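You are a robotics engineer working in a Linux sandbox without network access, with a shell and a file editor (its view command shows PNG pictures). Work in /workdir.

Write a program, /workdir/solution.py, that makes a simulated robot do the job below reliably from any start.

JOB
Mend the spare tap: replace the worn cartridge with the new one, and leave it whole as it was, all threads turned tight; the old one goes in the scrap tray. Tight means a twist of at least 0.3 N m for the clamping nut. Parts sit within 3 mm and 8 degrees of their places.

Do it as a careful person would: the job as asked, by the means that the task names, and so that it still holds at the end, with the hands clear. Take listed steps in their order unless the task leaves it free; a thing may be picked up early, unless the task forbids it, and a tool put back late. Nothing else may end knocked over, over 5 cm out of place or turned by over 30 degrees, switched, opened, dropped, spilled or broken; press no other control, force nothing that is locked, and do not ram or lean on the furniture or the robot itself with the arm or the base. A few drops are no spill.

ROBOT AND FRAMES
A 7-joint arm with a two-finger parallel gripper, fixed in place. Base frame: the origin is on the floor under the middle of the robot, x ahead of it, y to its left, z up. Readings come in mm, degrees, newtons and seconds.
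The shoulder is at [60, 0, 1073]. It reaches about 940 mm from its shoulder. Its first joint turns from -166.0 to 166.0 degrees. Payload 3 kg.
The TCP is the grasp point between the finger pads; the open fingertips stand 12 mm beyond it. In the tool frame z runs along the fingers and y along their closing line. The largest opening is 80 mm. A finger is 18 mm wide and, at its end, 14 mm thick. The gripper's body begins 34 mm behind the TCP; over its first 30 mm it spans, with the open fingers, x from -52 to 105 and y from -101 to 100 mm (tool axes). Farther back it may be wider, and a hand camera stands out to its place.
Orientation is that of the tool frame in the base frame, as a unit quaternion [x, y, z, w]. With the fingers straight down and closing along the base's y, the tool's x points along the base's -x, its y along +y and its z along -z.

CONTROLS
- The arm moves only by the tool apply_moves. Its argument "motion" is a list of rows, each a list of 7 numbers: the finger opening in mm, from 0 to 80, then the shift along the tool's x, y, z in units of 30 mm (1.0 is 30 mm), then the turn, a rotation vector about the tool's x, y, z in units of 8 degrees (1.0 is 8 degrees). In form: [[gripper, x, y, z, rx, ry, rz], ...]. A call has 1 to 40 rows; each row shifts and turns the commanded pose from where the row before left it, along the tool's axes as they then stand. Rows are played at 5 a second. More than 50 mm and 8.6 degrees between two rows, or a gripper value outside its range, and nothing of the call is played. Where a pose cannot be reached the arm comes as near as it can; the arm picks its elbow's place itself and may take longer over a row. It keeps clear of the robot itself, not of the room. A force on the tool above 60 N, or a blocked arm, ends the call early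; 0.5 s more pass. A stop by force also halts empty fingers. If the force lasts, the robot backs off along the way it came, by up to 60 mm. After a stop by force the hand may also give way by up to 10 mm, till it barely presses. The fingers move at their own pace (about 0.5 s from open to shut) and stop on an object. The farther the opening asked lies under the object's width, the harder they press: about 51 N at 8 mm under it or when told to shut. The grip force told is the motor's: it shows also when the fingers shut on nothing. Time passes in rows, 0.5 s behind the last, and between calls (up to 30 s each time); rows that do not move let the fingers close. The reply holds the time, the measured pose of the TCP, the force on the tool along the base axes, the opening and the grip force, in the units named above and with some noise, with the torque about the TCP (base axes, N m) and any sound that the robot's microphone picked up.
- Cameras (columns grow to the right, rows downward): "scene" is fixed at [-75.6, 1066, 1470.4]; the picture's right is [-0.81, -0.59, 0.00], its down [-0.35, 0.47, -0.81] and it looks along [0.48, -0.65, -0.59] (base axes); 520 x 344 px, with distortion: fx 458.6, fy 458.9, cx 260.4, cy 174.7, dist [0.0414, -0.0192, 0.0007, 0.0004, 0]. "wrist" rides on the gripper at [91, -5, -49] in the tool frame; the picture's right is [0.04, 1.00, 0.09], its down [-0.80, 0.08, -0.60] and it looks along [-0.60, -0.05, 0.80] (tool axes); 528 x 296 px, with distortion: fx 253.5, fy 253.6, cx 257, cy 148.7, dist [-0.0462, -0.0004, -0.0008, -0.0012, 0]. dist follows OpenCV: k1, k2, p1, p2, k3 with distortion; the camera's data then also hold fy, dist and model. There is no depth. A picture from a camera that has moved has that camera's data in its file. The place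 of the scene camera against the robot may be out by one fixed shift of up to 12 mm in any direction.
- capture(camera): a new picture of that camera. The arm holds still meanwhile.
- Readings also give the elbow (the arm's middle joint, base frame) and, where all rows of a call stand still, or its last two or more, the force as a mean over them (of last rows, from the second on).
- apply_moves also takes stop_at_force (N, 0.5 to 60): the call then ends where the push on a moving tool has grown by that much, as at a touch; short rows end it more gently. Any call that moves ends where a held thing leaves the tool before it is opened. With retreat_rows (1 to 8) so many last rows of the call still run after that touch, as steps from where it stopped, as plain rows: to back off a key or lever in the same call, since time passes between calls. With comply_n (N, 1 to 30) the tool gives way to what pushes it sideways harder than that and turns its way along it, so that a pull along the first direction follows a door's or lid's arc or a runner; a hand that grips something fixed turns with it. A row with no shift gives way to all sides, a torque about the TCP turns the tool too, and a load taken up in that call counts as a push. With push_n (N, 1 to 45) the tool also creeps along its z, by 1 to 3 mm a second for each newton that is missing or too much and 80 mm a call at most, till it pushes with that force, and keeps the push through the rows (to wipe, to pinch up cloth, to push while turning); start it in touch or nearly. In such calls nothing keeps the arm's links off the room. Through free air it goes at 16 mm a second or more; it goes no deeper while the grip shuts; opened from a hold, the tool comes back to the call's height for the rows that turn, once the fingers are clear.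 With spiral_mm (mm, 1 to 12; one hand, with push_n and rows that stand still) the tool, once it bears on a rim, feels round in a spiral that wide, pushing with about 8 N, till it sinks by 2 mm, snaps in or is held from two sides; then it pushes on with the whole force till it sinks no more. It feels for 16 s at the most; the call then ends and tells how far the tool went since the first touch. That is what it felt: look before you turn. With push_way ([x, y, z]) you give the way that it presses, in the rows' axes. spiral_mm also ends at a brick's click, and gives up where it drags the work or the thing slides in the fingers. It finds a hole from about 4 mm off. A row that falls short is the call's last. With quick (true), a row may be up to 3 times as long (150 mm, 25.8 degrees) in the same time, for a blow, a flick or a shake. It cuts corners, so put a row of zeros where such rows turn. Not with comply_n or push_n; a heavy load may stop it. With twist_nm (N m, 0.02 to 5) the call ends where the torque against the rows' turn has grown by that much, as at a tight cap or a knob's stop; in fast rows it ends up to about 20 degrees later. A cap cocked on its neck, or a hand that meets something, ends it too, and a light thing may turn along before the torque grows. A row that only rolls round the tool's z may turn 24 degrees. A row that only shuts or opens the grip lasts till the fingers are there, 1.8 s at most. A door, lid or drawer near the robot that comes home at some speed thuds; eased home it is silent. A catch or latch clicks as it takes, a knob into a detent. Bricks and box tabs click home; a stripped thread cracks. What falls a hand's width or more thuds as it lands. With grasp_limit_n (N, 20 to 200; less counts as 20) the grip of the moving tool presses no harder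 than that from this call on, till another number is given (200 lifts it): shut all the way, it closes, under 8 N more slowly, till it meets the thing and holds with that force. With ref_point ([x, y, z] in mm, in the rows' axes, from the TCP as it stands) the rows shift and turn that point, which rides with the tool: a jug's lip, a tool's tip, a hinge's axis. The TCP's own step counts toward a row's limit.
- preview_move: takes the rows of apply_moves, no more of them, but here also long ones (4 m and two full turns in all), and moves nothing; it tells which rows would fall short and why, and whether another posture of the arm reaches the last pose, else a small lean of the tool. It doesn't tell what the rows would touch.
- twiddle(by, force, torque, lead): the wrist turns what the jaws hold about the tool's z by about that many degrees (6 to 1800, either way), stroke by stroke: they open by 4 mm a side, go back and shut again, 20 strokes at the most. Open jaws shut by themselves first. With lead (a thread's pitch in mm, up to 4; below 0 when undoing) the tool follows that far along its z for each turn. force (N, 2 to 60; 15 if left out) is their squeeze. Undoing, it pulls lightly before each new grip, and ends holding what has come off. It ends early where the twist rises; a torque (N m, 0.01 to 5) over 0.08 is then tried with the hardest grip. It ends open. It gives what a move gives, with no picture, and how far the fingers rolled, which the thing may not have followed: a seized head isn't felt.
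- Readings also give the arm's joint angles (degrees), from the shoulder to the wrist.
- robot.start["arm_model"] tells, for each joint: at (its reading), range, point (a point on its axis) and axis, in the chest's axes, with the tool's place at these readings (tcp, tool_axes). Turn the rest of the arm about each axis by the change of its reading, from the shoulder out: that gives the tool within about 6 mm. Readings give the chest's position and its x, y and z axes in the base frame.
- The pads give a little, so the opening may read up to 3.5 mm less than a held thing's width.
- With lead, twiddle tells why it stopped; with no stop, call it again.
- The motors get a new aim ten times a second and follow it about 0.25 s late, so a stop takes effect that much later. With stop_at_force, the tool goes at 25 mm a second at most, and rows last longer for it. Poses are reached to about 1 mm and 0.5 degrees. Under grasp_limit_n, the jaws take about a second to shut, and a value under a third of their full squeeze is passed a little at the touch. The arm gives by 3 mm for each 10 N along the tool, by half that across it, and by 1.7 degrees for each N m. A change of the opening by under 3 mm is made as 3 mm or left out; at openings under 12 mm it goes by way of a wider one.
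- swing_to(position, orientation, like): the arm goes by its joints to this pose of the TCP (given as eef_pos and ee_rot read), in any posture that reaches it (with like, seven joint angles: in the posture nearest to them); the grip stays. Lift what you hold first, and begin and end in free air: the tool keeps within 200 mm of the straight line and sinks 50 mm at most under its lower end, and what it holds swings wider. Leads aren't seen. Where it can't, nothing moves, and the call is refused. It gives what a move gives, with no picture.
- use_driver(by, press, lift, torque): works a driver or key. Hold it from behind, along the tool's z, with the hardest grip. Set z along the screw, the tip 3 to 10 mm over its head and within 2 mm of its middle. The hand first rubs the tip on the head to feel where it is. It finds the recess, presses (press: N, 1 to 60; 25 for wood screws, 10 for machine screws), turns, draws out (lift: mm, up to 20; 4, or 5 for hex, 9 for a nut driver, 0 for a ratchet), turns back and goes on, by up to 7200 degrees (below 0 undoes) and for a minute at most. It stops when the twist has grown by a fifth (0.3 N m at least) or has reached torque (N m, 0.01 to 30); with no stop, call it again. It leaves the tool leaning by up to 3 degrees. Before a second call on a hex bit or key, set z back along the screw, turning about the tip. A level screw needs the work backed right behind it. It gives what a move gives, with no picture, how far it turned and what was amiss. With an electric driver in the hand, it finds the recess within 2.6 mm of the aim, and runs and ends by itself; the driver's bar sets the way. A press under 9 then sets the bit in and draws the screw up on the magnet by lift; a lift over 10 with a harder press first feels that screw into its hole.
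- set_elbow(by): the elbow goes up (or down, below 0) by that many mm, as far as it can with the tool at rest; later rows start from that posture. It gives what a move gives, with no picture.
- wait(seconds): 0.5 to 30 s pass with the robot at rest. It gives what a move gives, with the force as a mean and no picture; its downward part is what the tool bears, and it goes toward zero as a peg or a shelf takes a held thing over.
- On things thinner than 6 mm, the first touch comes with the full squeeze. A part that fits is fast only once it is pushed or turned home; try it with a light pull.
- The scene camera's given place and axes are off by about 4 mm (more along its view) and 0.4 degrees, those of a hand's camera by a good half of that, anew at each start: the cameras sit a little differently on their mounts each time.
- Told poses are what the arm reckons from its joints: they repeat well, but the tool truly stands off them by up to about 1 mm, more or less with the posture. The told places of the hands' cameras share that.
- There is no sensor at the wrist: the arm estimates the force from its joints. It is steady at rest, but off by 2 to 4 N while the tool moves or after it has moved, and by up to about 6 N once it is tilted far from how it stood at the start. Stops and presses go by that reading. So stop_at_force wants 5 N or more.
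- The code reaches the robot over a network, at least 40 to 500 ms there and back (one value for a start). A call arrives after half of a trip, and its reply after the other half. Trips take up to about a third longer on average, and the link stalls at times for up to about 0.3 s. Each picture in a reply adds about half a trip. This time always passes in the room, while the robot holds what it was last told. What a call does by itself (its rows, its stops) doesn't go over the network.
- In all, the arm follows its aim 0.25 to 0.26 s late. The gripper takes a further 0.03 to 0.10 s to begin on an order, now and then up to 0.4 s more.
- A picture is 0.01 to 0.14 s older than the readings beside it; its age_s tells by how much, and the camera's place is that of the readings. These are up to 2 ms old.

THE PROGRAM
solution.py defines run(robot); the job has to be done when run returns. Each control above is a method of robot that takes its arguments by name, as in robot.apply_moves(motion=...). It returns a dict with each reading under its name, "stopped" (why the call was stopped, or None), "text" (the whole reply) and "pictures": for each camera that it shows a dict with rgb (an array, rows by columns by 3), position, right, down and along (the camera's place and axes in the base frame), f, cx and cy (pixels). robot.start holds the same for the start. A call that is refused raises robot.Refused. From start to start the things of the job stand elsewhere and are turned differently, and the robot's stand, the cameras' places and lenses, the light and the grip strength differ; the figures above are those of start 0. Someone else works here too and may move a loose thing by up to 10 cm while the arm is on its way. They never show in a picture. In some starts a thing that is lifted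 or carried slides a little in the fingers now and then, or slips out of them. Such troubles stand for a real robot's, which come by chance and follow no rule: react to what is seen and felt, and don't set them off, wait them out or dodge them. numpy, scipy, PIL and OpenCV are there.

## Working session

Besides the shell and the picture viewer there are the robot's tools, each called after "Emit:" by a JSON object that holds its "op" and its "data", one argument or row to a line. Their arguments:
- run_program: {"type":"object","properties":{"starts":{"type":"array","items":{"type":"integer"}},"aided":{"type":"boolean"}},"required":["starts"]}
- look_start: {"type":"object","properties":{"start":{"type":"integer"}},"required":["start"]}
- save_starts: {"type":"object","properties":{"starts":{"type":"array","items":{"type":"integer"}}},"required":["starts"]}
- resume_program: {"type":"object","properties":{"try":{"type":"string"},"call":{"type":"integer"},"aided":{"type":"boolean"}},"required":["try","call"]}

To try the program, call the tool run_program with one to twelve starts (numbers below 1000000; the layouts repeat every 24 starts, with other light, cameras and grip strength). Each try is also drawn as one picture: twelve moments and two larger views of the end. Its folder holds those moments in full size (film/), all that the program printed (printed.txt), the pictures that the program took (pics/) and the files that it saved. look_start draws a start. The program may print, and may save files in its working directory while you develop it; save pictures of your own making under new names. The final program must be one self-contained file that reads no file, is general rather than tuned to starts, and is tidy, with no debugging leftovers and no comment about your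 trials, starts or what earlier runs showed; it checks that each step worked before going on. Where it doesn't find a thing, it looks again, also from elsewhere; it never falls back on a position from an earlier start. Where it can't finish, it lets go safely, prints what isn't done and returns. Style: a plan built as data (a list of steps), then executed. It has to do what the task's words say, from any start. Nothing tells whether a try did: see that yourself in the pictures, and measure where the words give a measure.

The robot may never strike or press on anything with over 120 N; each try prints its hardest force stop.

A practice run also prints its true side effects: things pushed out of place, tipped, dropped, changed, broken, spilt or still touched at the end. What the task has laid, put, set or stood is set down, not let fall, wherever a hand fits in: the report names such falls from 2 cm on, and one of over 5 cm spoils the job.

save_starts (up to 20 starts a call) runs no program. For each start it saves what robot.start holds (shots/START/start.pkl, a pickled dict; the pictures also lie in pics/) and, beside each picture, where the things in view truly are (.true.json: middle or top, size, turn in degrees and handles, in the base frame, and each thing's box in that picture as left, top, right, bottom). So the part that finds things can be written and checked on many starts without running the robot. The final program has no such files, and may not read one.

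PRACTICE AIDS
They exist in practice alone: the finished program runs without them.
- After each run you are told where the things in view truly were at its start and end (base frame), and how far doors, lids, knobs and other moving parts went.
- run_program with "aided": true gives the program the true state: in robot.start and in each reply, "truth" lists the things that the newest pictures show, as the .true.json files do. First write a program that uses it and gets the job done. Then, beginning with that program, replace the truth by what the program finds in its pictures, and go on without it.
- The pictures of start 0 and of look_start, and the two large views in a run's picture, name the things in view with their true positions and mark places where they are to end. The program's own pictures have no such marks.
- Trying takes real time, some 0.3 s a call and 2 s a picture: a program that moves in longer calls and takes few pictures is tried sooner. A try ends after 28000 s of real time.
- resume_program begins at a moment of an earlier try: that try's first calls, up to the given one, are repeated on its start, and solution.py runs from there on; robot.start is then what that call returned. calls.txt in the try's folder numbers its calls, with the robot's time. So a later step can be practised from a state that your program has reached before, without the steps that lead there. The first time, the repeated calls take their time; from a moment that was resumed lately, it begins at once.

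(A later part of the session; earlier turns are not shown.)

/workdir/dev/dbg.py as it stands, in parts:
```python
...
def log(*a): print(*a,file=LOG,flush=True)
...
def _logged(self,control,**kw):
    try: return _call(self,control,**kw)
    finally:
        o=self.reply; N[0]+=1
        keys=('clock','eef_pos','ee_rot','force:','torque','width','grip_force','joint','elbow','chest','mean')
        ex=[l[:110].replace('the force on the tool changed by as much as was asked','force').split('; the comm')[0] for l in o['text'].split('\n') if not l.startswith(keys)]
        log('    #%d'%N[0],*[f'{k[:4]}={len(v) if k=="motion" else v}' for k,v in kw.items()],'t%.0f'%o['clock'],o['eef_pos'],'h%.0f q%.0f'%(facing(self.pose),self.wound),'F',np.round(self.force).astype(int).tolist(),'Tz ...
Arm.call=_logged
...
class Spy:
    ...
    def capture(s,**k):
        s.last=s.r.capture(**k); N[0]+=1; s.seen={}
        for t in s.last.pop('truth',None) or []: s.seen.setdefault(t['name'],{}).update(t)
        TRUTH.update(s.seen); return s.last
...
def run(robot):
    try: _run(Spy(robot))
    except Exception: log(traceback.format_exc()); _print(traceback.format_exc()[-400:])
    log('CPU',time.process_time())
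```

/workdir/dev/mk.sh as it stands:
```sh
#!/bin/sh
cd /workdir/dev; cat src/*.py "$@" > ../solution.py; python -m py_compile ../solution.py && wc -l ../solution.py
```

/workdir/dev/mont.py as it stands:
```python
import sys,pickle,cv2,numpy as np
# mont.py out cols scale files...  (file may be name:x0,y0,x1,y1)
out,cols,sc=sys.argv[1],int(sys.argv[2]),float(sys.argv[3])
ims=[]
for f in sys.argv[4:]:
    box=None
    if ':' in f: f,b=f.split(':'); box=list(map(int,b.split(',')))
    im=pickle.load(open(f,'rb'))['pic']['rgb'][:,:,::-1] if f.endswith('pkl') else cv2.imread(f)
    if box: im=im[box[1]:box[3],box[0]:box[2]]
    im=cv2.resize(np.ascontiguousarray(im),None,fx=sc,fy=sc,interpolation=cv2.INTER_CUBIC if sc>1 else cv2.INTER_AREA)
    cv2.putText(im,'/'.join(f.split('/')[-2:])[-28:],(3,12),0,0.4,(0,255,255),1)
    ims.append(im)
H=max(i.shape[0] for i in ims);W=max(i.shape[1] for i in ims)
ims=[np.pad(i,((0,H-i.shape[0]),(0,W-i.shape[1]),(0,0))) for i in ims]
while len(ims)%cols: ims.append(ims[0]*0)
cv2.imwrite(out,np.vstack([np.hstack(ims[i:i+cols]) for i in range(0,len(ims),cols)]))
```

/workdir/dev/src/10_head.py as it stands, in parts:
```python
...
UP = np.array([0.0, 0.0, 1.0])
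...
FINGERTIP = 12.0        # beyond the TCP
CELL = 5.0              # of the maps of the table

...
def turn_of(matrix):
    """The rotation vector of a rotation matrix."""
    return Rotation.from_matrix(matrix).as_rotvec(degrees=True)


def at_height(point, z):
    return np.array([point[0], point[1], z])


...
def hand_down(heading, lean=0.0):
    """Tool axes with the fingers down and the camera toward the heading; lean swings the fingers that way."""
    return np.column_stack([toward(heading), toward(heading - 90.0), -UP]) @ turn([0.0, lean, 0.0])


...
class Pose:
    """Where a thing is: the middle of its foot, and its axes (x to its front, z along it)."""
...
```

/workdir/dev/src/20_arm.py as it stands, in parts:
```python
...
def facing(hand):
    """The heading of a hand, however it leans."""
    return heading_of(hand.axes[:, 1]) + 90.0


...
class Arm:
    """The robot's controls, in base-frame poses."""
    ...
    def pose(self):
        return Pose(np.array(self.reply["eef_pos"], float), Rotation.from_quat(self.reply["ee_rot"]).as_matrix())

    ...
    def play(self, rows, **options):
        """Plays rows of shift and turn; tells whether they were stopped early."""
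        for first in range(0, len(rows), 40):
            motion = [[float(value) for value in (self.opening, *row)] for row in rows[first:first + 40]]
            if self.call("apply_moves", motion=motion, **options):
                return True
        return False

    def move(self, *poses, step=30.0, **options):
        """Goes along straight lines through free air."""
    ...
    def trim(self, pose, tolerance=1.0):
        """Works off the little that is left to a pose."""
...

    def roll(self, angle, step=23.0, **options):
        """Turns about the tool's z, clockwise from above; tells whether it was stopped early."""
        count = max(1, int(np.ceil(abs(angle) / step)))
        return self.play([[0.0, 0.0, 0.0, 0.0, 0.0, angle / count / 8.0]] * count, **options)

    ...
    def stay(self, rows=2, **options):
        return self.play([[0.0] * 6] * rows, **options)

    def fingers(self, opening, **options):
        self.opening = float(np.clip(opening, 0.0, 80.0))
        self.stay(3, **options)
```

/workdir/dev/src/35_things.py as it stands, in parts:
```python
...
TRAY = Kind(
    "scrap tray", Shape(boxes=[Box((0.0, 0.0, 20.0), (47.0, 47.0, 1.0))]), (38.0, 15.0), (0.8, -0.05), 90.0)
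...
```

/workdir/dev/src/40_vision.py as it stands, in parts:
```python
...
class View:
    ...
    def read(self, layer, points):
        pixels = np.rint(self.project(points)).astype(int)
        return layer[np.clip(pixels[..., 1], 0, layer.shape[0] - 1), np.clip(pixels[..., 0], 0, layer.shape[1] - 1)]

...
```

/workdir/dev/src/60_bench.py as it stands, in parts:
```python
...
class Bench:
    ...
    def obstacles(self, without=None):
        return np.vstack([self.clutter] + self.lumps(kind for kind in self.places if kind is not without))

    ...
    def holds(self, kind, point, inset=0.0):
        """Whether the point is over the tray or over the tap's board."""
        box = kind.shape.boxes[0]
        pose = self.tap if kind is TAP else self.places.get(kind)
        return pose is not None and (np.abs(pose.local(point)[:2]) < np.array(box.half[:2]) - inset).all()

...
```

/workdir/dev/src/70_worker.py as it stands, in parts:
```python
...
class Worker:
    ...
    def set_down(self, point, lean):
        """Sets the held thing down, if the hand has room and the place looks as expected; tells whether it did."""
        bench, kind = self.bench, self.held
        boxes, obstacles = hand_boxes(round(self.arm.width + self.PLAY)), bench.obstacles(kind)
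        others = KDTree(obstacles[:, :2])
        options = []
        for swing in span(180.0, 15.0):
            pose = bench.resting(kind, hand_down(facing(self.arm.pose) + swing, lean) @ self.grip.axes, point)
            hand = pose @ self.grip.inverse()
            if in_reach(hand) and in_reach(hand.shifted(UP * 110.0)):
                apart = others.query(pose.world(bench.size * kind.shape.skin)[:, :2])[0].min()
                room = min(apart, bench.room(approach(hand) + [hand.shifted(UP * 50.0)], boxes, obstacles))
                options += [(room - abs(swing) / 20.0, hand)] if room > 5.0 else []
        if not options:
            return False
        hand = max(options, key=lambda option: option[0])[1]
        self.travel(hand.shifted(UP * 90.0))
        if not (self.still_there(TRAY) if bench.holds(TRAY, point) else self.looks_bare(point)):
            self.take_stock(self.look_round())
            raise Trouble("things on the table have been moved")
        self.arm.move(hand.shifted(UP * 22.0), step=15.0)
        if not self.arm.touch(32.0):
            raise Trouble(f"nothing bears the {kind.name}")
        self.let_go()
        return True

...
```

```bash
cd /workdir/runs && grep -v "^    #\|proud" 013_start2/log.txt | cut -c1-150 | head -70; sed -n '/> unscrew/,/> put_aside/p' 013_start5/log.txt | grep "#" | cut -c5-130
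```

```text
> find_tap
> look_round
< look_round    cpu0
> fit_board  [411. 649. 760.] h-150.0 t0 5.00
< fit_board  None [411.4 646.9 751.5] h-149.8 t0 TRUE-est [-0.4  0.1 -2.4] yaw -0.2 tilt 0 size 1.020 cam [-0.9 -2.  -3.4  0.5 -0.1 -0.4] cpu0
< recognise scrap tray (0.67, [290.  570.7 751.5] h46.8 t0)  cpu1
< recognise new cartridge (0.45, [454.6 510.3 751.4] h169.9 t0)  cpu2
> fit_board  [411.4 646.9 749.9] h-149.8 t0 0.02
< fit_board  None [411.4 647.  749.9] h-149.8 t0 TRUE-est [-0.4  0.  -1. ] yaw -0.2 tilt 0 size 1.021 cam [-0.9 -2.7 -2.3  0.5 -0.1 -0.4] cpu0
< recognise scrap tray (0.66, [289.9 570.8 750. ] h46.7 t0)  cpu1
< recognise new cartridge (0.56, [454.5 510.2 749.8] h130.5 t0)  cpu2
> pull_off handle
> feel handle
< feel  [411.4 647.  876.2] h-149.8 t0 nominal 123.7 cpu0
> grip_mounted handle 180.00
< grip_mounted  [-0.  0. -0.]  cpu0
> put_aside handle
> park
> looks_bare [259.6 709.  749.9]
  HELD handle TRUE-est [ 0.2 -0.8 -1.3] yaw 0.1 tilt 0
< looks_bare  True  cpu0
> find_axis dome
> grip_mounted dome 90.00
< grip_mounted  [-0.1 -0.  -0. ]  cpu0
> grip_mounted dome 0.00
< grip_mounted  [ 0.2 -0.3  0. ]  cpu0
< find_axis  None TRUE-est [-0.5  0.3 -1. ] yaw -0.2 tilt 0 cpu0
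> pull_off dome
> feel dome
< feel  [411.5 646.7 848.5] h-149.8 t0 nominal 96.6 cpu0
> grip_mounted dome 0.00
< grip_mounted  [-0.3  0.4 -0. ]  cpu0
> put_aside dome
> park
> looks_bare [382.5 468.1 749.9]
  HELD dome TRUE-est [-0.1  0.3 -0.4] yaw -0.2 tilt 0
< looks_bare  True  cpu0
> unscrew nut
> feel nut
< feel  [411.5 646.7 853.3] h-149.8 t0 nominal 101.3 cpu0
> grip_mounted nut -90.00
< grip_mounted  [0.1 0.2 0. ]  cpu0
> put_aside nut
> park
> looks_bare [466.7 413.  749.9]
  HELD nut TRUE-est [-0.2 -0.2 -0.5] yaw 25.3 tilt 0
< looks_bare  True  cpu0
> locate scrap tray
< recognise scrap tray (0.60, [291.6 571.5 749.7] h46.8 t0)  cpu0
< locate  [291.6 571.5 749.7] h46.8 t0 TRUE-est [-0.6 -0.5 -0.6] yaw 90.2 tilt 0 cpu0
> pull_off worn cartridge
> feel worn cartridge
< feel  [411.5 646.7 830.6] h-149.8 t0 nominal 79.0 cpu0
> grip_mounted worn cartridge 0.00
< grip_mounted  [ 0.1 -0.1  0. ]  cpu0
> scrap worn cartridge
Traceback (most recent call last):
  File "solution.py", line 1266, in run
    try: _run(Spy(robot))
         ~~~~^^^^^^^^^^^^
  File "solution.py", line 1187, in run
    action(fitter, *arguments)
    ~~~~~~^^^^^^^^^^^^^^^^^^^^
  File "solution.py", line 1228, in g
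    try: r=f(self,*a,**k)
           ~^^^^^^^^^^^^^
  File "solution.py", line 1103, in scrap
    raise Trouble("the hand cannot get at the tray")
<run_path>.Trouble: the hand cannot get at the tray

#53 moti=17 t148 [499.8, 373.3, 901.1] h182 q-90 F [-2, 2, 1] Tz -0.02 w 28.8 0
#54 moti=21 stop=7.0 t152 [499.9, 373.5, 870.7] h182 q-91 F [-1, 1, 1] Tz 0.06 w 28.8 0 stopped in row 18: force
#55 moti=2 t153 [499.8, 373.6, 901.1] h182 q-90 F [0, -1, 0] Tz -0.08 w 28.8 0
#56 moti=9 t156 [499.0, 374.3, 903.5] h135 q-133 F [-1, 1, 1] Tz -0.09 w 59.8 0
#57 moti=9 stop=12.0 t159 [499.6, 374.0, 859.9] h135 q-135 F [-1, 0, 2] Tz 0.04 w 59.8 0
#58 moti=3 t160 [499.5, 373.8, 860.0] h135 q-135 F [-2, 0, 2] Tz 0.05 w 43.3 51
#59 moti=18 t165 [499.3, 373.7, 860.9] h56 q120 F [-2, 2, 4] Tz -0.21 w 43.3 51
#60 moti=4 t167 [499.3, 373.7, 860.9] h56 q120 F [0, 4, -8] Tz -0.13 w 43.3 51
#61 moti=1 t168 [499.3, 373.7, 860.9] h56 q120 F [-2, 0, 4] Tz -0.21 w 43.3 52
#62 moti=3 t169 [499.2, 373.4, 860.1] h56 q120 F [-1, 1, 2] Tz -0.11 w 60.3 0
#63 moti=12 t173 [499.8, 373.6, 859.7] h150 q-121 F [-1, -1, 1] Tz -0.05 w 60.3 0
#64 moti=3 t174 [499.5, 373.9, 859.8] h150 q-121 F [0, 0, 1] Tz -0.04 w 43.3 51
#65 moti=17 t179 [499.1, 373.6, 861.0] h57 q120 F [0, 0, 5] Tz -0.11 w 43.3 50
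#66 moti=4 t180 [499.1, 373.6, 861.0] h57 q120 F [1, 2, -7] Tz -0.1 w 43.3 51
#67 moti=1 t181 [499.1, 373.6, 861.0] h57 q120 F [-1, -2, 2] Tz -0.11 w 43.3 50
#68 moti=3 t183 [499.7, 374.1, 859.8] h57 q120 F [-2, 0, 1] Tz -0.12 w 60.3 0
#69 moti=12 t186 [499.9, 373.9, 860.0] h150 q-121 F [-1, 0, 3] Tz -0.02 w 60.3 0
#70 moti=3 t188 [499.8, 374.0, 859.6] h151 q-120 F [-1, 1, 3] Tz 0.0 w 43.4 51
#71 moti=17 t192 [499.3, 373.6, 860.6] h57 q121 F [0, 1, 4] Tz -0.07 w 43.4 51
#72 moti=4 t194 [499.3, 373.6, 860.6] h57 q121 F [2, 3, -10] Tz -0.1 w 43.4 51
#73 moti=1 t195 [499.3, 373.6, 860.6] h57 q121 F [-1, -1, 1] Tz -0.1 w 43.4 51
#74 moti=3 t196 [499.1, 373.4, 859.4] h57 q121 F [1, 1, 2] Tz -0.1 w 60.3 0
#75 moti=12 t200 [499.8, 373.6, 859.2] h150 q-121 F [-2, 1, 0] Tz 0.05 w 60.3 0
#76 moti=1 t201 [499.4, 373.7, 862.6] h150 q-120 F [0, 3, 0] Tz -0.07 w 60.3 0
#77 moti=3 t203 [499.5, 374.1, 862.6] h150 q-120 F [0, 2, 1] Tz -0.06 w 43.4 51
#78 moti=17 t207 [499.1, 373.7, 863.7] h56 q120 F [-1, -2, 3] Tz -0.15 w 43.4 51
#79 moti=4 t209 [499.1, 373.7, 863.7] h56 q120 F [0, -1, -10] Tz -0.13 w 43.4 51
#80 moti=1 t210 [499.1, 373.7, 863.7] h56 q120 F [-2, -4, 0] Tz -0.15 w 43.4 51
#81 moti=3 t212 [499.1, 373.8, 862.6] h56 q120 F [0, -1, -1] Tz -0.16 w 60.3 0
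#82 moti=12 t215 [499.1, 373.6, 862.1] h150 q-120 F [1, -2, 1] Tz -0.05 w 60.3 0
#83 moti=3 t217 [499.3, 374.1, 862.0] h150 q-120 F [1, 0, 0] Tz -0.11 w 43.3 50
#84 moti=17 t221 [499.4, 373.9, 863.0] h56 q120 F [-2, -2, 2] Tz -0.17 w 43.3 51
#85 moti=4 t223 [499.4, 373.9, 863.0] h56 q120 F [-1, 0, -11] Tz -0.12 w 43.3 51
#86 moti=1 t224 [499.4, 373.9, 863.0] h56 q120 F [-4, -4, 0] Tz -0.16 w 43.3 51
#87 moti=3 t225 [499.4, 373.8, 861.9] h56 q120 F [-2, -1, 2] Tz -0.18 w 60.2 0
#88 moti=12 t228 [498.9, 374.0, 861.7] h150 q-122 F [0, 2, 1] Tz -0.05 w 60.2 0
#89 moti=1 t229 [499.3, 373.4, 863.7] h150 q-121 F [0, 2, 2] Tz -0.05 w 60.2 0
#90 moti=3 t231 [499.5, 373.7, 863.7] h150 q-121 F [1, 2, 1] Tz -0.02 w 43.1 50
#91 moti=17 t235 [499.5, 373.2, 864.1] h57 q121 F [-3, 1, 1] Tz -0.13 w 43.1 51
#92 moti=4 t237 [499.4, 373.6, 868.5] h57 q121 F [0, -1, 1] Tz -0.07 w 43.1 51
#93 moti=22 t242 [499.4, 373.5, 920.9] h57 q125 F [-3, 0, 0] Tz -0.06 w 43.1 51
```

```bash
cd /workdir/dev && python - <<'E'
s=open('src/70_worker.py').read()
s=s.replace('''        others = KDTree(obstacles[:, :2])
''','''        in_tray, others = bench.holds(TRAY, point), KDTree(obstacles[:, :2])
''').replace("apart = others.query(","apart = 30.0 if in_tray else others.query(").replace("if bench.holds(TRAY, point) else self.looks_bare","if in_tray else self.looks_bare")
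open('src/70_worker.py','w').write(s)
E
sed -i 's/format_exc()\[-400:\]/format_exc()[-150:]/' dbg.py; ./mk.sh dbg.py
```

```text
1268 ../solution.py
```

Emit:
{"op": "run_program", "data": {
  "starts": [2,5,10],
  "aided": true
}}

```text
start 2: the program ran to its end; ended at 340 s after 143 calls; force stops 0; side effects: none; picture: runs/014_start2/film.png
truly, at the start (base frame, mm): new cartridge middle [453.0, 511.0, 780.0], turned -139.0 degrees; dome cover middle [411.0, 647.0, 861.0], turned -60.0 degrees; mixer handle middle [380.0, 629.0, 894.0], turned -60.0 degrees; scrap tray top [291.0, 571.0, 753.0], turned -133.0 degrees
truly, at the end (base frame, mm): new cartridge middle [411.0, 647.0, 870.0], turned -59.0 degrees; clamping nut middle [467.0, 413.0, 756.0], turned -151.0 degrees; dome cover middle [383.0, 469.0, 762.0], turned -60.0 degrees; mixer handle middle [278.0, 740.0, 768.0], turned 150.0 degrees; worn cartridge middle [289.0, 570.0, 784.0], turned -60.0 degrees; scrap tray top [291.0, 571.0, 753.0], turned -133.0 degrees; spare tap leaflet middle [582.0, 724.0, 882.0], turned -65.0 degrees; scrap tray middle [291.0, 571.0, 760.0], turned -133.0 degrees; dish soap bar middle [608.0, 439.0, 760.0], turned 4.0 degrees; green mailer left inner wall middle [609.0, 369.0, 751.0], turned to 0.0 degrees (shut 90.0, open 0.0)
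truly, parts that move: green mailer left front ear turns from 90 (shut) to 0 (open) degrees: -0 at the start, -0 to -0 on the way, -0 at the end; green mailer left inner wall turns from 90 (shut) to 0 (open) degrees: 0 at the start, 0 to 0 on the way, 0 at the end; green mailer left wall top turns from 90 (shut) to 0 (open) degrees: 0 at the start, 0 to 0 on the way, 0 at the end; green mailer left outer wall turns from 90 (shut) to 0 (open) degrees: 0 at the start, 0 to 0 on the way, 0 at the end; green mailer front wall turns from 90 (shut) to 0 (open) degrees: 0 at the start, 0 to 0 on the way, 0 at the end; green mailer left back ear turns from 90 (shut) to 0 (open) degrees: 0 at the start, 0 to 0 on the way, 0 at the end; green mailer back wall turns from 90 (shut) to 0 (open) degrees: -0 at the start, -0 to -0 on the way, -0 at the end; green mailer left lid wing turns from 90 (shut) to 0 (open) degrees: 0 at the start, 0 to 0 on the way, 0 at the end
^^^^
  File "solution.py", line 1140, in press_on
    raise Trouble(f"the {kind.name} is not home")
<run_path>.Trouble: the new cartridge is not home

start 5: the program ran to its end; ended at 42 s after 14 calls; force stops 1, the hardest at 154 N; side effects: tp handle is still touched; picture: runs/014_start5/film.png
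truly, at the start (base frame, mm): new cartridge middle [323.0, 229.0, 774.0], turned -102.0 degrees; dome cover middle [499.0, 374.0, 853.0], turned -88.0 degrees; mixer handle middle [464.0, 373.0, 886.0], turned -88.0 degrees; scrap tray top [506.0, 174.0, 748.0], turned -66.0 degrees; scrap tray middle [506.0, 174.0, 754.0], turned -66.0 degrees; dish soap bar middle [601.0, 110.0, 755.0], turned 50.0 degrees; green mailer left inner wall middle [484.0, 5.0, 746.0], turned to 0.0 degrees (shut 90.0, open 0.0); green mailer left front ear middle [370.0, -31.0, 746.0], turned to -0.0 degrees (shut 90.0, open 0.0); green mailer left wall top middle [471.0, -27.0, 746.0], turned to 0.0 degrees (shut 90.0, open 0.0); green mailer left outer wall middle [457.0, -59.0, 746.0], turned to 0.0 degrees (shut 90.0, open 0.0)
truly, at the end (base frame, mm): new cartridge middle [323.0, 229.0, 774.0], turned -102.0 degrees; dome cover middle [499.0, 374.0, 853.0], turned -88.0 degrees; mixer handle middle [464.0, 373.0, 886.0], turned -88.0 degrees; spare tap leaflet middle [740.0, 365.0, 877.0], turned -85.0 degrees
truly, parts that move: green mailer left inner wall turns from 90 (shut) to 0 (open) degrees: 0 at the start, 0 to 0 on the way, 0 at the end; green mailer left front ear turns from 90 (shut) to 0 (open) degrees: -0 at the start, -0 to -0 on the way, -0 at the end; green mailer left wall top turns from 90 (shut) to 0 (open) degrees: 0 at the start, 0 to 0 on the way, 0 at the end; green mailer left outer wall turns from 90 (shut) to 0 (open) degrees: 0 at the start, 0 to 0 on the way, 0 at the end; green mailer left back ear turns from 90 (shut) to 0 (open) degrees: 0 at the start, 0 to 0 on the way, 0 at the end; green mailer front wall turns from 90 (shut) to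 0 (open) degrees: 0 at the start, 0 to 0 on the way, 0 at the end
topped in row 21: the force on the tool passed its limit at 154 N (the readings are from after the stop); the commanded pose is now the measured one)

start 10: the program ran to its end; ended at 41 s after 14 calls; force stops 1, the hardest at 140 N; side effects: tp handle is still touched; picture: runs/014_start10/film.png
truly, at the start (base frame, mm): new cartridge middle [557.0, 205.0, 771.0], turned 47.0 degrees; dome cover middle [619.0, 123.0, 851.0], turned -77.0 degrees; mixer handle middle [584.0, 115.0, 883.0], turned -77.0 degrees; scrap tray top [487.0, 39.0, 745.0], turned 172.0 degrees; green mailer left front ear middle [581.0, -255.0, 743.0], turned to -0.0 degrees (shut 90.0, open 0.0); green mailer front wall middle [554.0, -380.0, 743.0], turned to 0.0 degrees (shut 90.0, open 0.0); green mailer left outer wall middle [672.0, -266.0, 743.0], turned to 0.0 degrees (shut 90.0, open 0.0); green mailer left wall top middle [679.0, -232.0, 743.0], turned to 0.0 degrees (shut 90.0, open 0.0); green mailer left inner wall middle [686.0, -198.0, 743.0], turned to 0.0 degrees (shut 90.0, open 0.0); green mailer middle [645.0, -398.0, 743.0], turned -102.0 degrees; green mailer right front ear middle [530.0, -505.0, 743.0], turned to -0.0 degrees (shut 90.0, open 0.0)
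truly, at the end (base frame, mm): new cartridge middle [557.0, 205.0, 771.0], turned 47.0 degrees; dome cover middle [619.0, 123.0, 851.0], turned -77.0 degrees; mixer handle middle [584.0, 115.0, 883.0], turned -77.0 degrees; scrap tray middle [487.0, 39.0, 752.0], turned 172.0 degrees; spare tap leaflet middle [809.0, 115.0, 874.0], turned -87.0 degrees; green mailer left inner wall middle [686.0, -198.0, 743.0], turned to 0.0 degrees (shut 90.0, open 0.0)
truly, parts that move: green mailer left front ear turns from 90 (shut) to 0 (open) degrees: -0 at the start, -0 to -0 on the way, -0 at the end; green mailer front wall turns from 90 (shut) to 0 (open) degrees: 0 at the start, 0 to 0 on the way, 0 at the end; green mailer left outer wall turns from 90 (shut) to 0 (open) degrees: 0 at the start, 0 to 0 on the way, 0 at the end; green mailer left wall top turns from 90 (shut) to 0 (open) degrees: 0 at the start, 0 to 0 on the way, 0 at the end; green mailer left inner wall turns from 90 (shut) to 0 (open) degrees: 0 at the start, 0 to 0 on the way, 0 at the end; green mailer right front ear turns from 90 (shut) to 0 (open) degrees: -0 at the start, -0 to -0 on the way, -0 at the end; green mailer left back ear turns from 90 (shut) to 0 (open) degrees: 0 at the start, 0 to 0 on the way, 0 at the end
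topped in row 21: the force on the tool passed its limit at 140 N (the readings are from after the stop); the commanded pose is now the measured one)
```

```bash
cd /workdir/runs && for s in 5 10; do sed -n '/#13/,/Traceback/p' 014_start$s/log.txt | cut -c1-150 | head -3;  grep -B1 -A5 "#11 " 014_start$s/log.txt | cut -c1-170; grep "#1[34] " 014_start$s/log.txt | cut -c1-150; done; grep "#1[134] " 013_start5/log.txt | cut -c1-150; sed -n '/> scrap/,/Traceback/p' 014_start2/log.txt | cut -c1-150
```

```text
    #14 moti=22 t42 [381.1, 440.9, 869.2] h212 q-76 F [-1, -1, 4] Tz -0.18 w 0.0 0 stops so far: 1, the hardest at 154 N stopped in row 21: the force 
    #14 moti=22 t41 [477.2, 161.9, 866.7] h222 q-26 F [-2, 0, 1] Tz 0.01 w 0.0 0 stops so far: 1, the hardest at 140 N stopped in row 21: the force on
    #14 moti=22 t40 [370.5, 304.5, 781.9] h212 q-74 F [-1, -2, 2] Tz -0.03 w 0.0 35
> scrap worn cartridge
    #104 moti=12 t252 [288.5, 570.7, 891.1] h210 q-90 F [-2, 2, 0] Tz -0.11 w 22.6 32
> still_there scrap tray
  HELD worn cartridge TRUE-est [ 0.3 -0.3 -0.5] yaw -0.2 tilt 3
< still_there  True  cpu0
    #106 moti=5 t254 [290.7, 571.0, 821.8] h210 q-92 F [-4, -1, -2] Tz 0.0 w 22.6 32
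    #107 moti=16 stop=7.0 t258 [290.4, 571.8, 800.8] h210 q-93 F [-2, 0, 0] Tz -0.06 w 22.6 32 stopped in row 13: force
    #108 moti=3 t259 [290.5, 570.9, 800.6] h210 q-93 F [-2, 0, -1] Tz -0.11 w 38.5 0
    #109 moti=6 t261 [289.7, 570.6, 865.3] h210 q-91 F [-4, 0, -1] Tz 0.08 w 38.5 0
> press_on new cartridge 19.00
> offer_up new cartridge 19.00
> locate new cartridge
    #110 moti=8 t263 [442.5, 519.7, 899.5] h167 q-114 F [-3, 0, -1] Tz -0.1 w 79.9 0
    #112 moti=17 t268 [450.1, 494.9, 900.9] h-83 q-10 F [-3, 1, -2] Tz 0.02 w 79.9 0
    #114 moti=17 t272 [470.3, 510.4, 900.0] h28 q91 F [-4, 1, 0] Tz -0.01 w 79.9 0
< recognise new cartridge (0.63, [454.4 510.3 750. ] h130.4 t0)  cpu1
< locate  [454.4 510.3 750. ] h130.4 t0 TRUE-est [-0.7 -0.1 -0.7] yaw 0.6 tilt 0 cpu1
> take new cartridge G([454.4 510.3 796.9] h150.4 t180 f150 room 30)
    #116 moti=35 t281 [453.8, 511.3, 862.6] h150 q-128 F [-3, -2, 0] Tz 0.0 w 38.5 0
> still_there new cartridge
< still_there  True  cpu0
    #118 moti=14 stop=12.0 t285 [454.7, 510.0, 796.7] h150 q-129 F [-3, 2, -1] Tz 0.0 w 38.5 0
    #119 moti=3 t287 [455.0, 509.7, 796.4] h150 q-129 F [-2, 1, -2] Tz -0.06 w 22.2 32
    #120 moti=6 t289 [454.3, 509.9, 861.9] h150 q-129 F [-4, 2, -1] Tz -0.11 w 22.2 32
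< take  True  cpu0
    #121 moti=16 t292 [412.0, 648.5, 931.6] h230 q-63 F [-1, 1, -2] Tz -0.01 w 22.2 32
    #122 moti=4 stop=12.0 t294 [411.7, 647.1, 912.0] h230 q-63 F [-3, 2, 1] Tz 0.04 w 22.2 32
    #123 moti=1 t295 [411.7, 647.1, 912.2] h230 q-63 F [-3, 2, 1] Tz 0.04 w 22.2 32
    #124 moti=1 t296 [411.7, 648.1, 911.7] h230 q-63 F [-3, 3, 1] Tz 0.02 w 22.2 32
    #125 moti=1 t297 [411.8, 648.1, 912.0] h230 q-63 F [-3, 3, 1] Tz 0.02 w 22.2 32
    #126 moti=1 t298 [412.0, 647.4, 912.4] h230 q-63 F [-4, 1, -2] Tz -0.04 w 22.2 32
    #127 moti=21 stop=7.0 t301 [411.3, 647.3, 892.3] h230 q-64 F [-4, 1, 0] Tz -0.19 w 22.2 32 stopped in row 13: force
  proud 15.3
  proud 15.3
    #128 moti=8 push=25.0 t303 [412.7, 648.9, 886.6] h230 q-64 F [-4, -3, 18] Tz -0.23 w 22.2 32
    #129 moti=6 push=2.0 t305 [412.7, 648.9, 886.5] h230 q-64 F [0, 3, 5] Tz -0.17 w 22.2 32
    #130 moti=3 t307 [412.7, 648.9, 886.5] h230 q-64 F [-2, -1, -1] Tz -0.11 w 38.1 0
    #131 moti=6 t309 [411.2, 647.1, 949.1] h230 q-63 F [-3, 2, -1] Tz -0.17 w 38.1 0
> feel new cartridge 40.00
    #132 moti=5 t311 [410.9, 647.3, 942.6] h210 q-82 F [-3, 2, 0] Tz -0.14 w 0.0 24
    #133 moti=21 stop=7.0 t315 [411.2, 647.4, 913.7] h210 q-82 F [-3, 0, 1] Tz 0.02 w 0.0 24 stopped in row 17: force
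    #134 moti=40 stop=40.0 t320 [411.2, 647.5, 913.5] h210 q-82 F [-4, -2, 5] Tz -0.13 w 0.0 24 stopped in row 23: force
    #135 moti=1 t321 [411.1, 647.3, 917.3] h210 q-82 F [-2, 1, -2] Tz -0.15 w 0.0 24
    #136 moti=6 stop=7.0 t322 [411.5, 647.3, 913.5] h210 q-82 F [-3, 1, 0] Tz -0.08 w 0.0 24 stopped in row 5: force
    #137 moti=2 t324 [411.0, 647.0, 942.9] h210 q-81 F [-3, 1, -1] Tz 0.0 w 0.0 24
  proud 10.2
< feel  [411.1 647.  840.7] h-149.8 t0 proud 10.2 cpu0
  proud 10.2
> feel new cartridge 55.00
    #138 moti=3 t325 [411.1, 647.0, 944.4] h210 q-81 F [-4, 1, -2] Tz -0.01 w 0.0 24
    #139 moti=21 stop=7.0 t329 [411.5, 647.2, 913.3] h210 q-82 F [-2, 1, -2] Tz 0.04 w 0.0 23 stopped in row 19: force
    #140 moti=40 stop=55.0 t336 [411.5, 647.9, 912.9] h210 q-82 F [-3, -3, 4] Tz -0.01 w 0.0 24 stopped in row 30: force
    #141 moti=1 t337 [411.2, 648.4, 915.1] h210 q-82 F [-1, 0, -1] Tz -0.07 w 0.0 24
    #142 moti=6 stop=7.0 t338 [411.5, 648.6, 913.1] h210 q-82 F [-2, 1, -2] Tz -0.02 w 0.0 24 stopped in row 5: force
    #143 moti=2 t340 [412.0, 648.9, 943.2] h210 q-81 F [-3, 0, -1] Tz -0.01 w 0.0 24
  proud 9.8
< feel  [411.1 647.  840.3] h-149.8 t0 proud 9.8 cpu0
  proud 9.8
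Traceback (most recent call last):
```

```bash
cd /workdir/dev && sed -n '/> pull_off worn/,/> scrap/p' ../runs/014_start2/log.txt | tail -4 | cut -c1-140; sed -n '118,133p' ../runs/014_start2/calls.txt | cut -c1-100; grep -h "^in \|^push\|^press" ../runs/00[4-7]*/printed.txt | cut -c1-150 | head -14
cat > x1.py <<'E'
def run(robot):
    robot=Spy(robot); arm=Arm(robot); ax=np.array([411.1,647,749.9]); h=-149.8
    def pic(tag):
        o=robot.capture(camera='wrist'); cv2.imwrite(tag+'.png',o['pictures']['wrist']['rgb'][:,:,::-1]); log(tag,robot.seen.get('new cartridge'))
    arm.opening=60; arm.move(Pose(ax+UP*190,hand_down(h))); arm.move(Pose(ax+UP*140,hand_down(h)),step=10); pic('a')
    arm.move(Pose(ax+UP*130,hand_down(h,-35)),step=10); pic('b')
    arm.move(Pose(ax+UP*130,hand_down(h+90,-35)),step=10); pic('c')
    arm.move(Pose(ax+UP*137,hand_down(h)),step=10); arm.trim(Pose(ax+UP*137,hand_down(h)),.5); arm.fingers(0)
    arm.stay(6,push_n=20)
    for a in (4,-8,12,-16,8):
        arm.roll(a,1,push_n=20); pic('r%d'%a)
E
./mk.sh dbg.py x1.py
```

```text
    #102 moti=3 t245 [410.6, 646.8, 877.2] h210 q-83 F [-3, -1, 0] Tz -0.11 w 22.6 32
< grip_mounted  [-0.  0. -0.]  cpu0
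    #103 moti=18 t249 [410.2, 647.6, 922.4] h210 q-82 F [-2, 0, -2] Tz 0.05 w 22.6 32
> scrap worn cartridge
118 285.1 s apply_moves
119 286.7 s apply_moves
120 288.6 s apply_moves
121 292.5 s apply_moves
122 293.9 s apply_moves
123 294.9 s apply_moves
124 295.7 s apply_moves
125 296.6 s apply_moves
126 297.5 s apply_moves
127 300.8 s apply_moves
128 303.1 s apply_moves
129 304.9 s apply_moves
130 307.0 s apply_moves
131 308.9 s apply_moves
132 310.8 s apply_moves
133 314.9 s apply_moves
1279 ../solution.py
```

Emit:
{"op": "resume_program", "data": {
  "try": "014_start2",
  "call": 143,
  "aided": true
}}

```text
start 2: the program ran to its end; ended at 371 s after 23 calls; force stops 0; side effects: tp new is still touched; picture: runs/015_start2/film.png
truly, at the start (base frame, mm): new cartridge middle [453.0, 511.0, 780.0], turned -139.0 degrees; dome cover middle [411.0, 647.0, 861.0], turned -60.0 degrees; mixer handle middle [380.0, 629.0, 894.0], turned -60.0 degrees; scrap tray top [291.0, 571.0, 753.0], turned -133.0 degrees
truly, at the end (base frame, mm): new cartridge middle [411.0, 647.0, 866.0], turned -61.0 degrees; clamping nut middle [467.0, 413.0, 756.0], turned -151.0 degrees; dome cover middle [383.0, 469.0, 762.0], turned -60.0 degrees; mixer handle middle [278.0, 740.0, 768.0], turned 150.0 degrees; worn cartridge middle [289.0, 570.0, 784.0], turned -60.0 degrees; scrap tray top [291.0, 571.0, 753.0], turned -133.0 degrees; spare tap leaflet middle [582.0, 724.0, 882.0], turned -65.0 degrees; scrap tray middle [291.0, 571.0, 760.0], turned -133.0 degrees; dish soap bar middle [608.0, 439.0, 760.0], turned 4.0 degrees
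truly, parts that move: green mailer left front ear turns from 90 (shut) to 0 (open) degrees: -0 at the start, -0 to -0 on the way, -0 at the end; green mailer left inner wall turns from 90 (shut) to 0 (open) degrees: 0 at the start, 0 to 0 on the way, 0 at the end; green mailer left wall top turns from 90 (shut) to 0 (open) degrees: 0 at the start, 0 to 0 on the way, 0 at the end; green mailer left outer wall turns from 90 (shut) to 0 (open) degrees: 0 at the start, 0 to 0 on the way, 0 at the end; green mailer front wall turns from 90 (shut) to 0 (open) degrees: 0 at the start, 0 to 0 on the way, 0 at the end; green mailer left back ear turns from 90 (shut) to 0 (open) degrees: 0 at the start, 0 to 0 on the way, 0 at the end; green mailer back wall turns from 90 (shut) to 0 (open) degrees: -0 at the start, -0 to -0 on the way, -0 at the end; green mailer left lid wing turns from 90 (shut) to 0 (open) degrees: 0 at the start, 0 to 0 on the way, 0 at the end
```

```bash
cd /workdir/runs/015_start2 && cut -c1-140 log.txt | tail -16; python ../../dev/mont.py /tmp/a.png 3 2 a.png:150,40,390,290 b.png:150,40,390,290 c.png:150,40,390,290; cd ..; for i in 4 5 6 7; do echo == $i; grep -i -A6 "^in " 00${i}_start0/printed.txt | cut -c1-160 | head -12; done;  grep -i -A6 "^in " 003_start0/printed.txt | cut -c1-160 | head -12
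```

```text
    #8 moti=13 t351 [409.7, 647.1, 886.3] h210 q-90 F [-3, 1, 0] Tz 0.01 w 59.9 0
    #9 moti=1 t352 [411.2, 647.2, 887.8] h210 q-90 F [-3, 0, 0] Tz -0.01 w 59.9 0
    #10 moti=1 t353 [410.8, 647.4, 887.5] h210 q-91 F [-3, 1, 0] Tz 0.0 w 59.9 0
    #11 moti=1 t354 [411.1, 647.1, 886.9] h210 q-90 F [-3, 1, 0] Tz 0.03 w 59.9 0
    #12 moti=3 t355 [411.1, 647.3, 886.6] h210 q-90 F [-3, 3, 0] Tz -0.02 w 22.2 32
    #13 moti=6 push=20 t357 [411.1, 647.3, 886.6] h210 q-90 F [-6, -3, 17] Tz -0.03 w 22.2 32
    #14 moti=4 push=20 t358 [411.4, 647.7, 885.7] h207 q-94 F [-5, -2, 19] Tz 0.18 w 22.2 32
r4 {'name': 'new cartridge', 'centre': [411.0, 647.0, 870.0], 'size': [34.0, 36.0, 61.0], 'yaw': -59.0, 'tilt': 3, 'foot_top_z': [838.0, 901
    #16 moti=8 push=20 t361 [412.0, 647.8, 884.5] h214 q-87 F [-4, -3, 18] Tz -0.21 w 22.6 32
r-8 {'name': 'new cartridge', 'centre': [411.0, 647.0, 870.0], 'size': [34.0, 36.0, 61.0], 'yaw': -59.0, 'tilt': 3, 'foot_top_z': [838.0, 90
    #18 moti=12 push=20 t364 [412.5, 647.8, 882.6] h203 q-97 F [-2, -2, 18] Tz 0.36 w 22.2 32
r12 {'name': 'new cartridge', 'centre': [411.0, 647.0, 869.0], 'size': [34.0, 36.0, 61.0], 'yaw': -62.0, 'tilt': 3, 'foot_top_z': [837.0, 90
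    #20 moti=16 push=20 t368 [411.4, 647.6, 880.4] h217 q-83 F [-5, -4, 20] Tz -0.39 w 22.6 32
r-16 {'name': 'new cartridge', 'centre': [410.0, 647.0, 867.0], 'size': [34.0, 36.0, 61.0], 'yaw': -55.0, 'tilt': 2, 'foot_top_z': [836.0, 8
    #22 moti=8 push=20 t371 [411.7, 647.6, 879.2] h211 q-89 F [-3, -2, 19] Tz 0.33 w 22.6 32
r8 {'name': 'new cartridge', 'centre': [411.0, 647.0, 866.0], 'size': [34.0, 36.0, 61.0], 'yaw': -61.0, 'tilt': 2, 'foot_top_z': [835.0, 897
== 4
== 5
== 6
== 7
```

View /tmp/a.png

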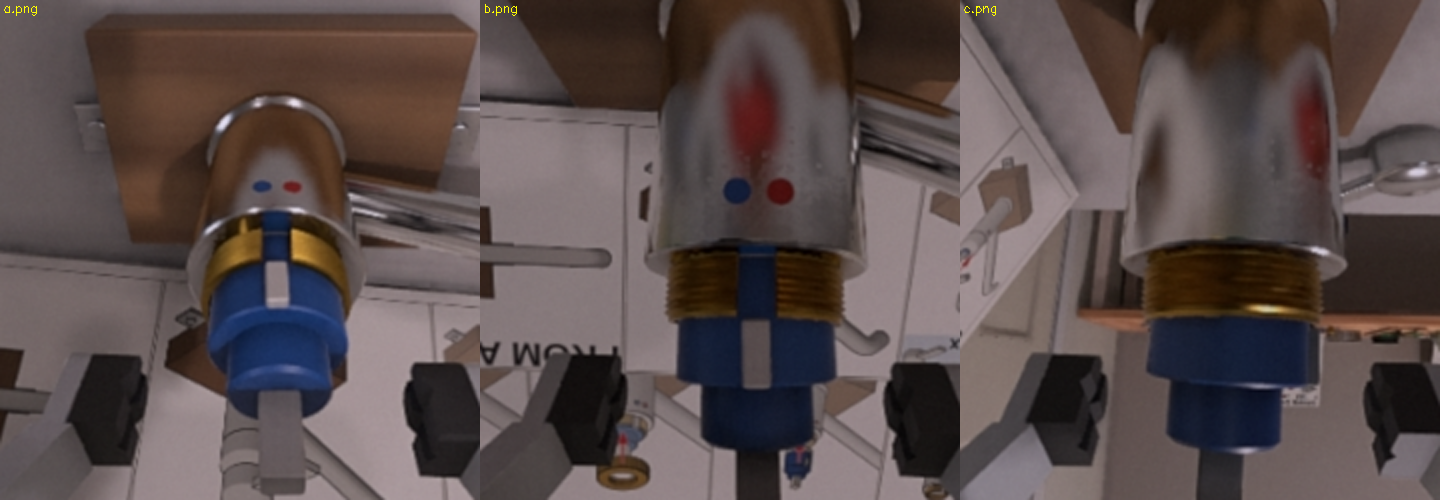

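```bash
cd /workdir/dev && python - <<'E'
s=open('src/20_arm.py').read()
s=s.replace('''    def roll(self, angle''','''    def work(self, distance, force, step=3.0):
        """Pulls, or pushes (below zero), that far with up to that force, then eases off; tells whether it got there.

        The arm bends aside under load, which would wedge a close fit: so each step steers back to the line.
        """
        line, unloaded, aim = self.pose, self.force, self.pose.origin
        for _ in range(int((abs(distance) + force) / step)):
            hand, load = self.pose, self.force - unloaded
            if (self.height - line.origin[2]) / distance >= 1.0 or abs(load[2]) >= force:
                break
            shift = at_height(0.9 * (line.origin - hand.origin + GIVE * load), np.copysign(step, distance))
            self.play([[*(shift @ hand.axes / 30.0), *(0.5 * turn_of(hand.axes.T @ line.axes) / 8.0)]])
            aim = aim + shift
        arrived = (self.height - line.origin[2]) / distance >= 1.0
        self.play([[*((self.pose.origin - aim) @ self.pose.axes / 90.0), 0.0, 0.0, 0.0]] * 3)
        return arrived

    def roll(self, angle''')
open('src/20_arm.py','w').write(s)
s=open('src/10_head.py').read()
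s=s.replace("CELL = 5.0","GIVE = 0.15             # of the arm across the tool, for each newton\nCELL = 5.0")
open('src/10_head.py','w').write(s)
s=open('dbg.py').read()
s=s.replace("'h%.0f q%.0f'%(facing(self.pose),self.wound)","'h%.0f q%.0f l%.1f'%(facing(self.pose),self.wound,180-self.pose.tilt)")
open('dbg.py','w').write(s)
E
cat > x1.py <<'E'
def run(robot):
    robot=Spy(robot); arm=Arm(robot); arm.opening=0
    def pic(tag):
        o=robot.capture(camera='wrist'); log(tag,robot.seen.get('new cartridge'))
    pic('a'); arm.work(-17,30); pic('b'); arm.work(30,40); pic('c')
E
./mk.sh dbg.py x1.py
```

```text
1291 ../solution.py
```

Emit:
{"op": "resume_program", "data": {
  "try": "014_start2",
  "call": 127,
  "aided": true
}}

```text
start 2: the program ran to its end; ended at 321 s after 25 calls; force stops 0; side effects: tp new is still touched; picture: runs/016_start2/film.png
truly, at the start (base frame, mm): new cartridge middle [453.0, 511.0, 780.0], turned -139.0 degrees; dome cover middle [411.0, 647.0, 861.0], turned -60.0 degrees; mixer handle middle [380.0, 629.0, 894.0], turned -60.0 degrees; scrap tray top [291.0, 571.0, 753.0], turned -133.0 degrees
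truly, at the end (base frame, mm): new cartridge middle [410.0, 645.0, 900.0], turned -58.0 degrees; clamping nut middle [467.0, 413.0, 756.0], turned -151.0 degrees; dome cover middle [383.0, 469.0, 762.0], turned -60.0 degrees; mixer handle middle [278.0, 740.0, 768.0], turned 150.0 degrees; worn cartridge middle [289.0, 570.0, 784.0], turned -60.0 degrees; scrap tray top [291.0, 571.0, 753.0], turned -133.0 degrees; spare tap leaflet middle [582.0, 724.0, 882.0], turned -65.0 degrees; scrap tray middle [291.0, 571.0, 760.0], turned -133.0 degrees; dish soap bar middle [608.0, 439.0, 760.0], turned 4.0 degrees
truly, parts that move: green mailer left front ear turns from 90 (shut) to 0 (open) degrees: -0 at the start, -0 to -0 on the way, -0 at the end; green mailer left inner wall turns from 90 (shut) to 0 (open) degrees: 0 at the start, 0 to 0 on the way, 0 at the end; green mailer left wall top turns from 90 (shut) to 0 (open) degrees: 0 at the start, 0 to 0 on the way, 0 at the end; green mailer left outer wall turns from 90 (shut) to 0 (open) degrees: 0 at the start, 0 to 0 on the way, 0 at the end; green mailer front wall turns from 90 (shut) to 0 (open) degrees: 0 at the start, 0 to 0 on the way, 0 at the end; green mailer left back ear turns from 90 (shut) to 0 (open) degrees: 0 at the start, 0 to 0 on the way, 0 at the end; green mailer back wall turns from 90 (shut) to 0 (open) degrees: -0 at the start, -0 to -0 on the way, -0 at the end; green mailer left lid wing turns from 90 (shut) to 0 (open) degrees: 0 at the start, 0 to 0 on the way, 0 at the end
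```

```bash
cd /workdir/runs && cut -c1-130 016_start2/log.txt
```

```text
a {'name': 'new cartridge', 'centre': [410.0, 646.0, 876.0], 'size': [34.0, 36.0, 61.0], 'yaw': -59.0, 'tilt': 0, 'foot_top_z': [8
    #2 moti=1 t302 [411.4, 647.4, 892.4] h230 q-64 l0.4 F [-4, -2, 5] Tz -0.06 w 22.2 32
    #3 moti=1 t303 [411.4, 647.4, 892.4] h230 q-64 l0.5 F [-5, 0, 9] Tz -0.11 w 22.2 32
    #4 moti=1 t304 [411.6, 647.6, 892.3] h230 q-64 l0.6 F [-5, -2, 14] Tz -0.11 w 22.2 32
    #5 moti=1 t304 [411.8, 647.8, 891.7] h230 q-64 l0.9 F [-4, 0, 17] Tz -0.13 w 22.2 32
    #6 moti=1 t305 [412.1, 648.2, 888.7] h230 q-64 l0.6 F [-4, 1, 17] Tz -0.1 w 22.2 32
    #7 moti=1 t306 [411.8, 648.0, 887.7] h230 q-64 l0.7 F [-2, 4, 18] Tz -0.18 w 22.2 32
    #8 moti=1 t307 [411.7, 648.0, 887.6] h230 q-64 l0.7 F [-3, 2, 23] Tz -0.01 w 22.2 32
    #9 moti=1 t308 [411.5, 647.6, 886.9] h231 q-64 l0.9 F [-1, 2, 26] Tz -0.11 w 22.2 32
    #10 moti=1 t309 [411.6, 647.4, 885.4] h231 q-63 l0.5 F [-3, 1, 28] Tz -0.15 w 22.2 32
    #11 moti=1 t310 [411.8, 647.9, 883.7] h231 q-64 l0.6 F [-2, 2, 30] Tz -0.07 w 22.2 33
    #12 moti=3 t311 [412.0, 648.0, 883.5] h230 q-63 l0.5 F [-2, 5, 0] Tz -0.19 w 22.2 32
b {'name': 'new cartridge', 'centre': [410.0, 647.0, 870.0], 'size': [34.0, 36.0, 61.0], 'yaw': -59.0, 'tilt': 1, 'foot_top_z': [8
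    #14 moti=1 t312 [412.0, 648.0, 883.5] h230 q-63 l0.6 F [-2, 3, -6] Tz -0.2 w 22.2 32
    #15 moti=1 t313 [411.9, 647.9, 883.6] h231 q-63 l0.5 F [-1, 7, -12] Tz -0.19 w 22.2 32
    #16 moti=1 t314 [411.9, 647.9, 883.7] h231 q-63 l0.8 F [-2, 5, -17] Tz -0.2 w 22.2 32
    #17 moti=1 t315 [411.6, 647.2, 884.9] h231 q-63 l0.4 F [-1, 6, -20] Tz -0.18 w 22.2 32
    #18 moti=1 t316 [413.1, 649.0, 901.8] h231 q-63 l0.2 F [-6, -1, -2] Tz -0.11 w 22.2 32
    #19 moti=1 t316 [412.0, 647.3, 902.2] h230 q-64 l0.6 F [-2, 2, 0] Tz -0.1 w 22.2 31
    #20 moti=1 t317 [411.8, 647.3, 904.0] h230 q-63 l0.7 F [-2, -1, -2] Tz -0.12 w 22.2 32
    #21 moti=1 t318 [412.0, 647.3, 907.5] h230 q-63 l0.7 F [-3, -2, -2] Tz -0.17 w 22.2 32
    #22 moti=1 t319 [411.9, 646.9, 910.5] h230 q-63 l0.7 F [-3, 0, -2] Tz -0.11 w 22.2 32
    #23 moti=1 t320 [411.5, 646.6, 913.5] h230 q-63 l0.3 F [-2, 2, -3] Tz -0.17 w 22.2 31
    #24 moti=3 t321 [411.5, 646.7, 913.4] h230 q-63 l0.3 F [-2, 2, -2] Tz -0.17 w 22.2 32
c {'name': 'new cartridge', 'centre': [410.0, 645.0, 900.0], 'size': [34.0, 36.0, 61.0], 'yaw': -58.0, 'tilt': 1, 'foot_top_z': [8
```

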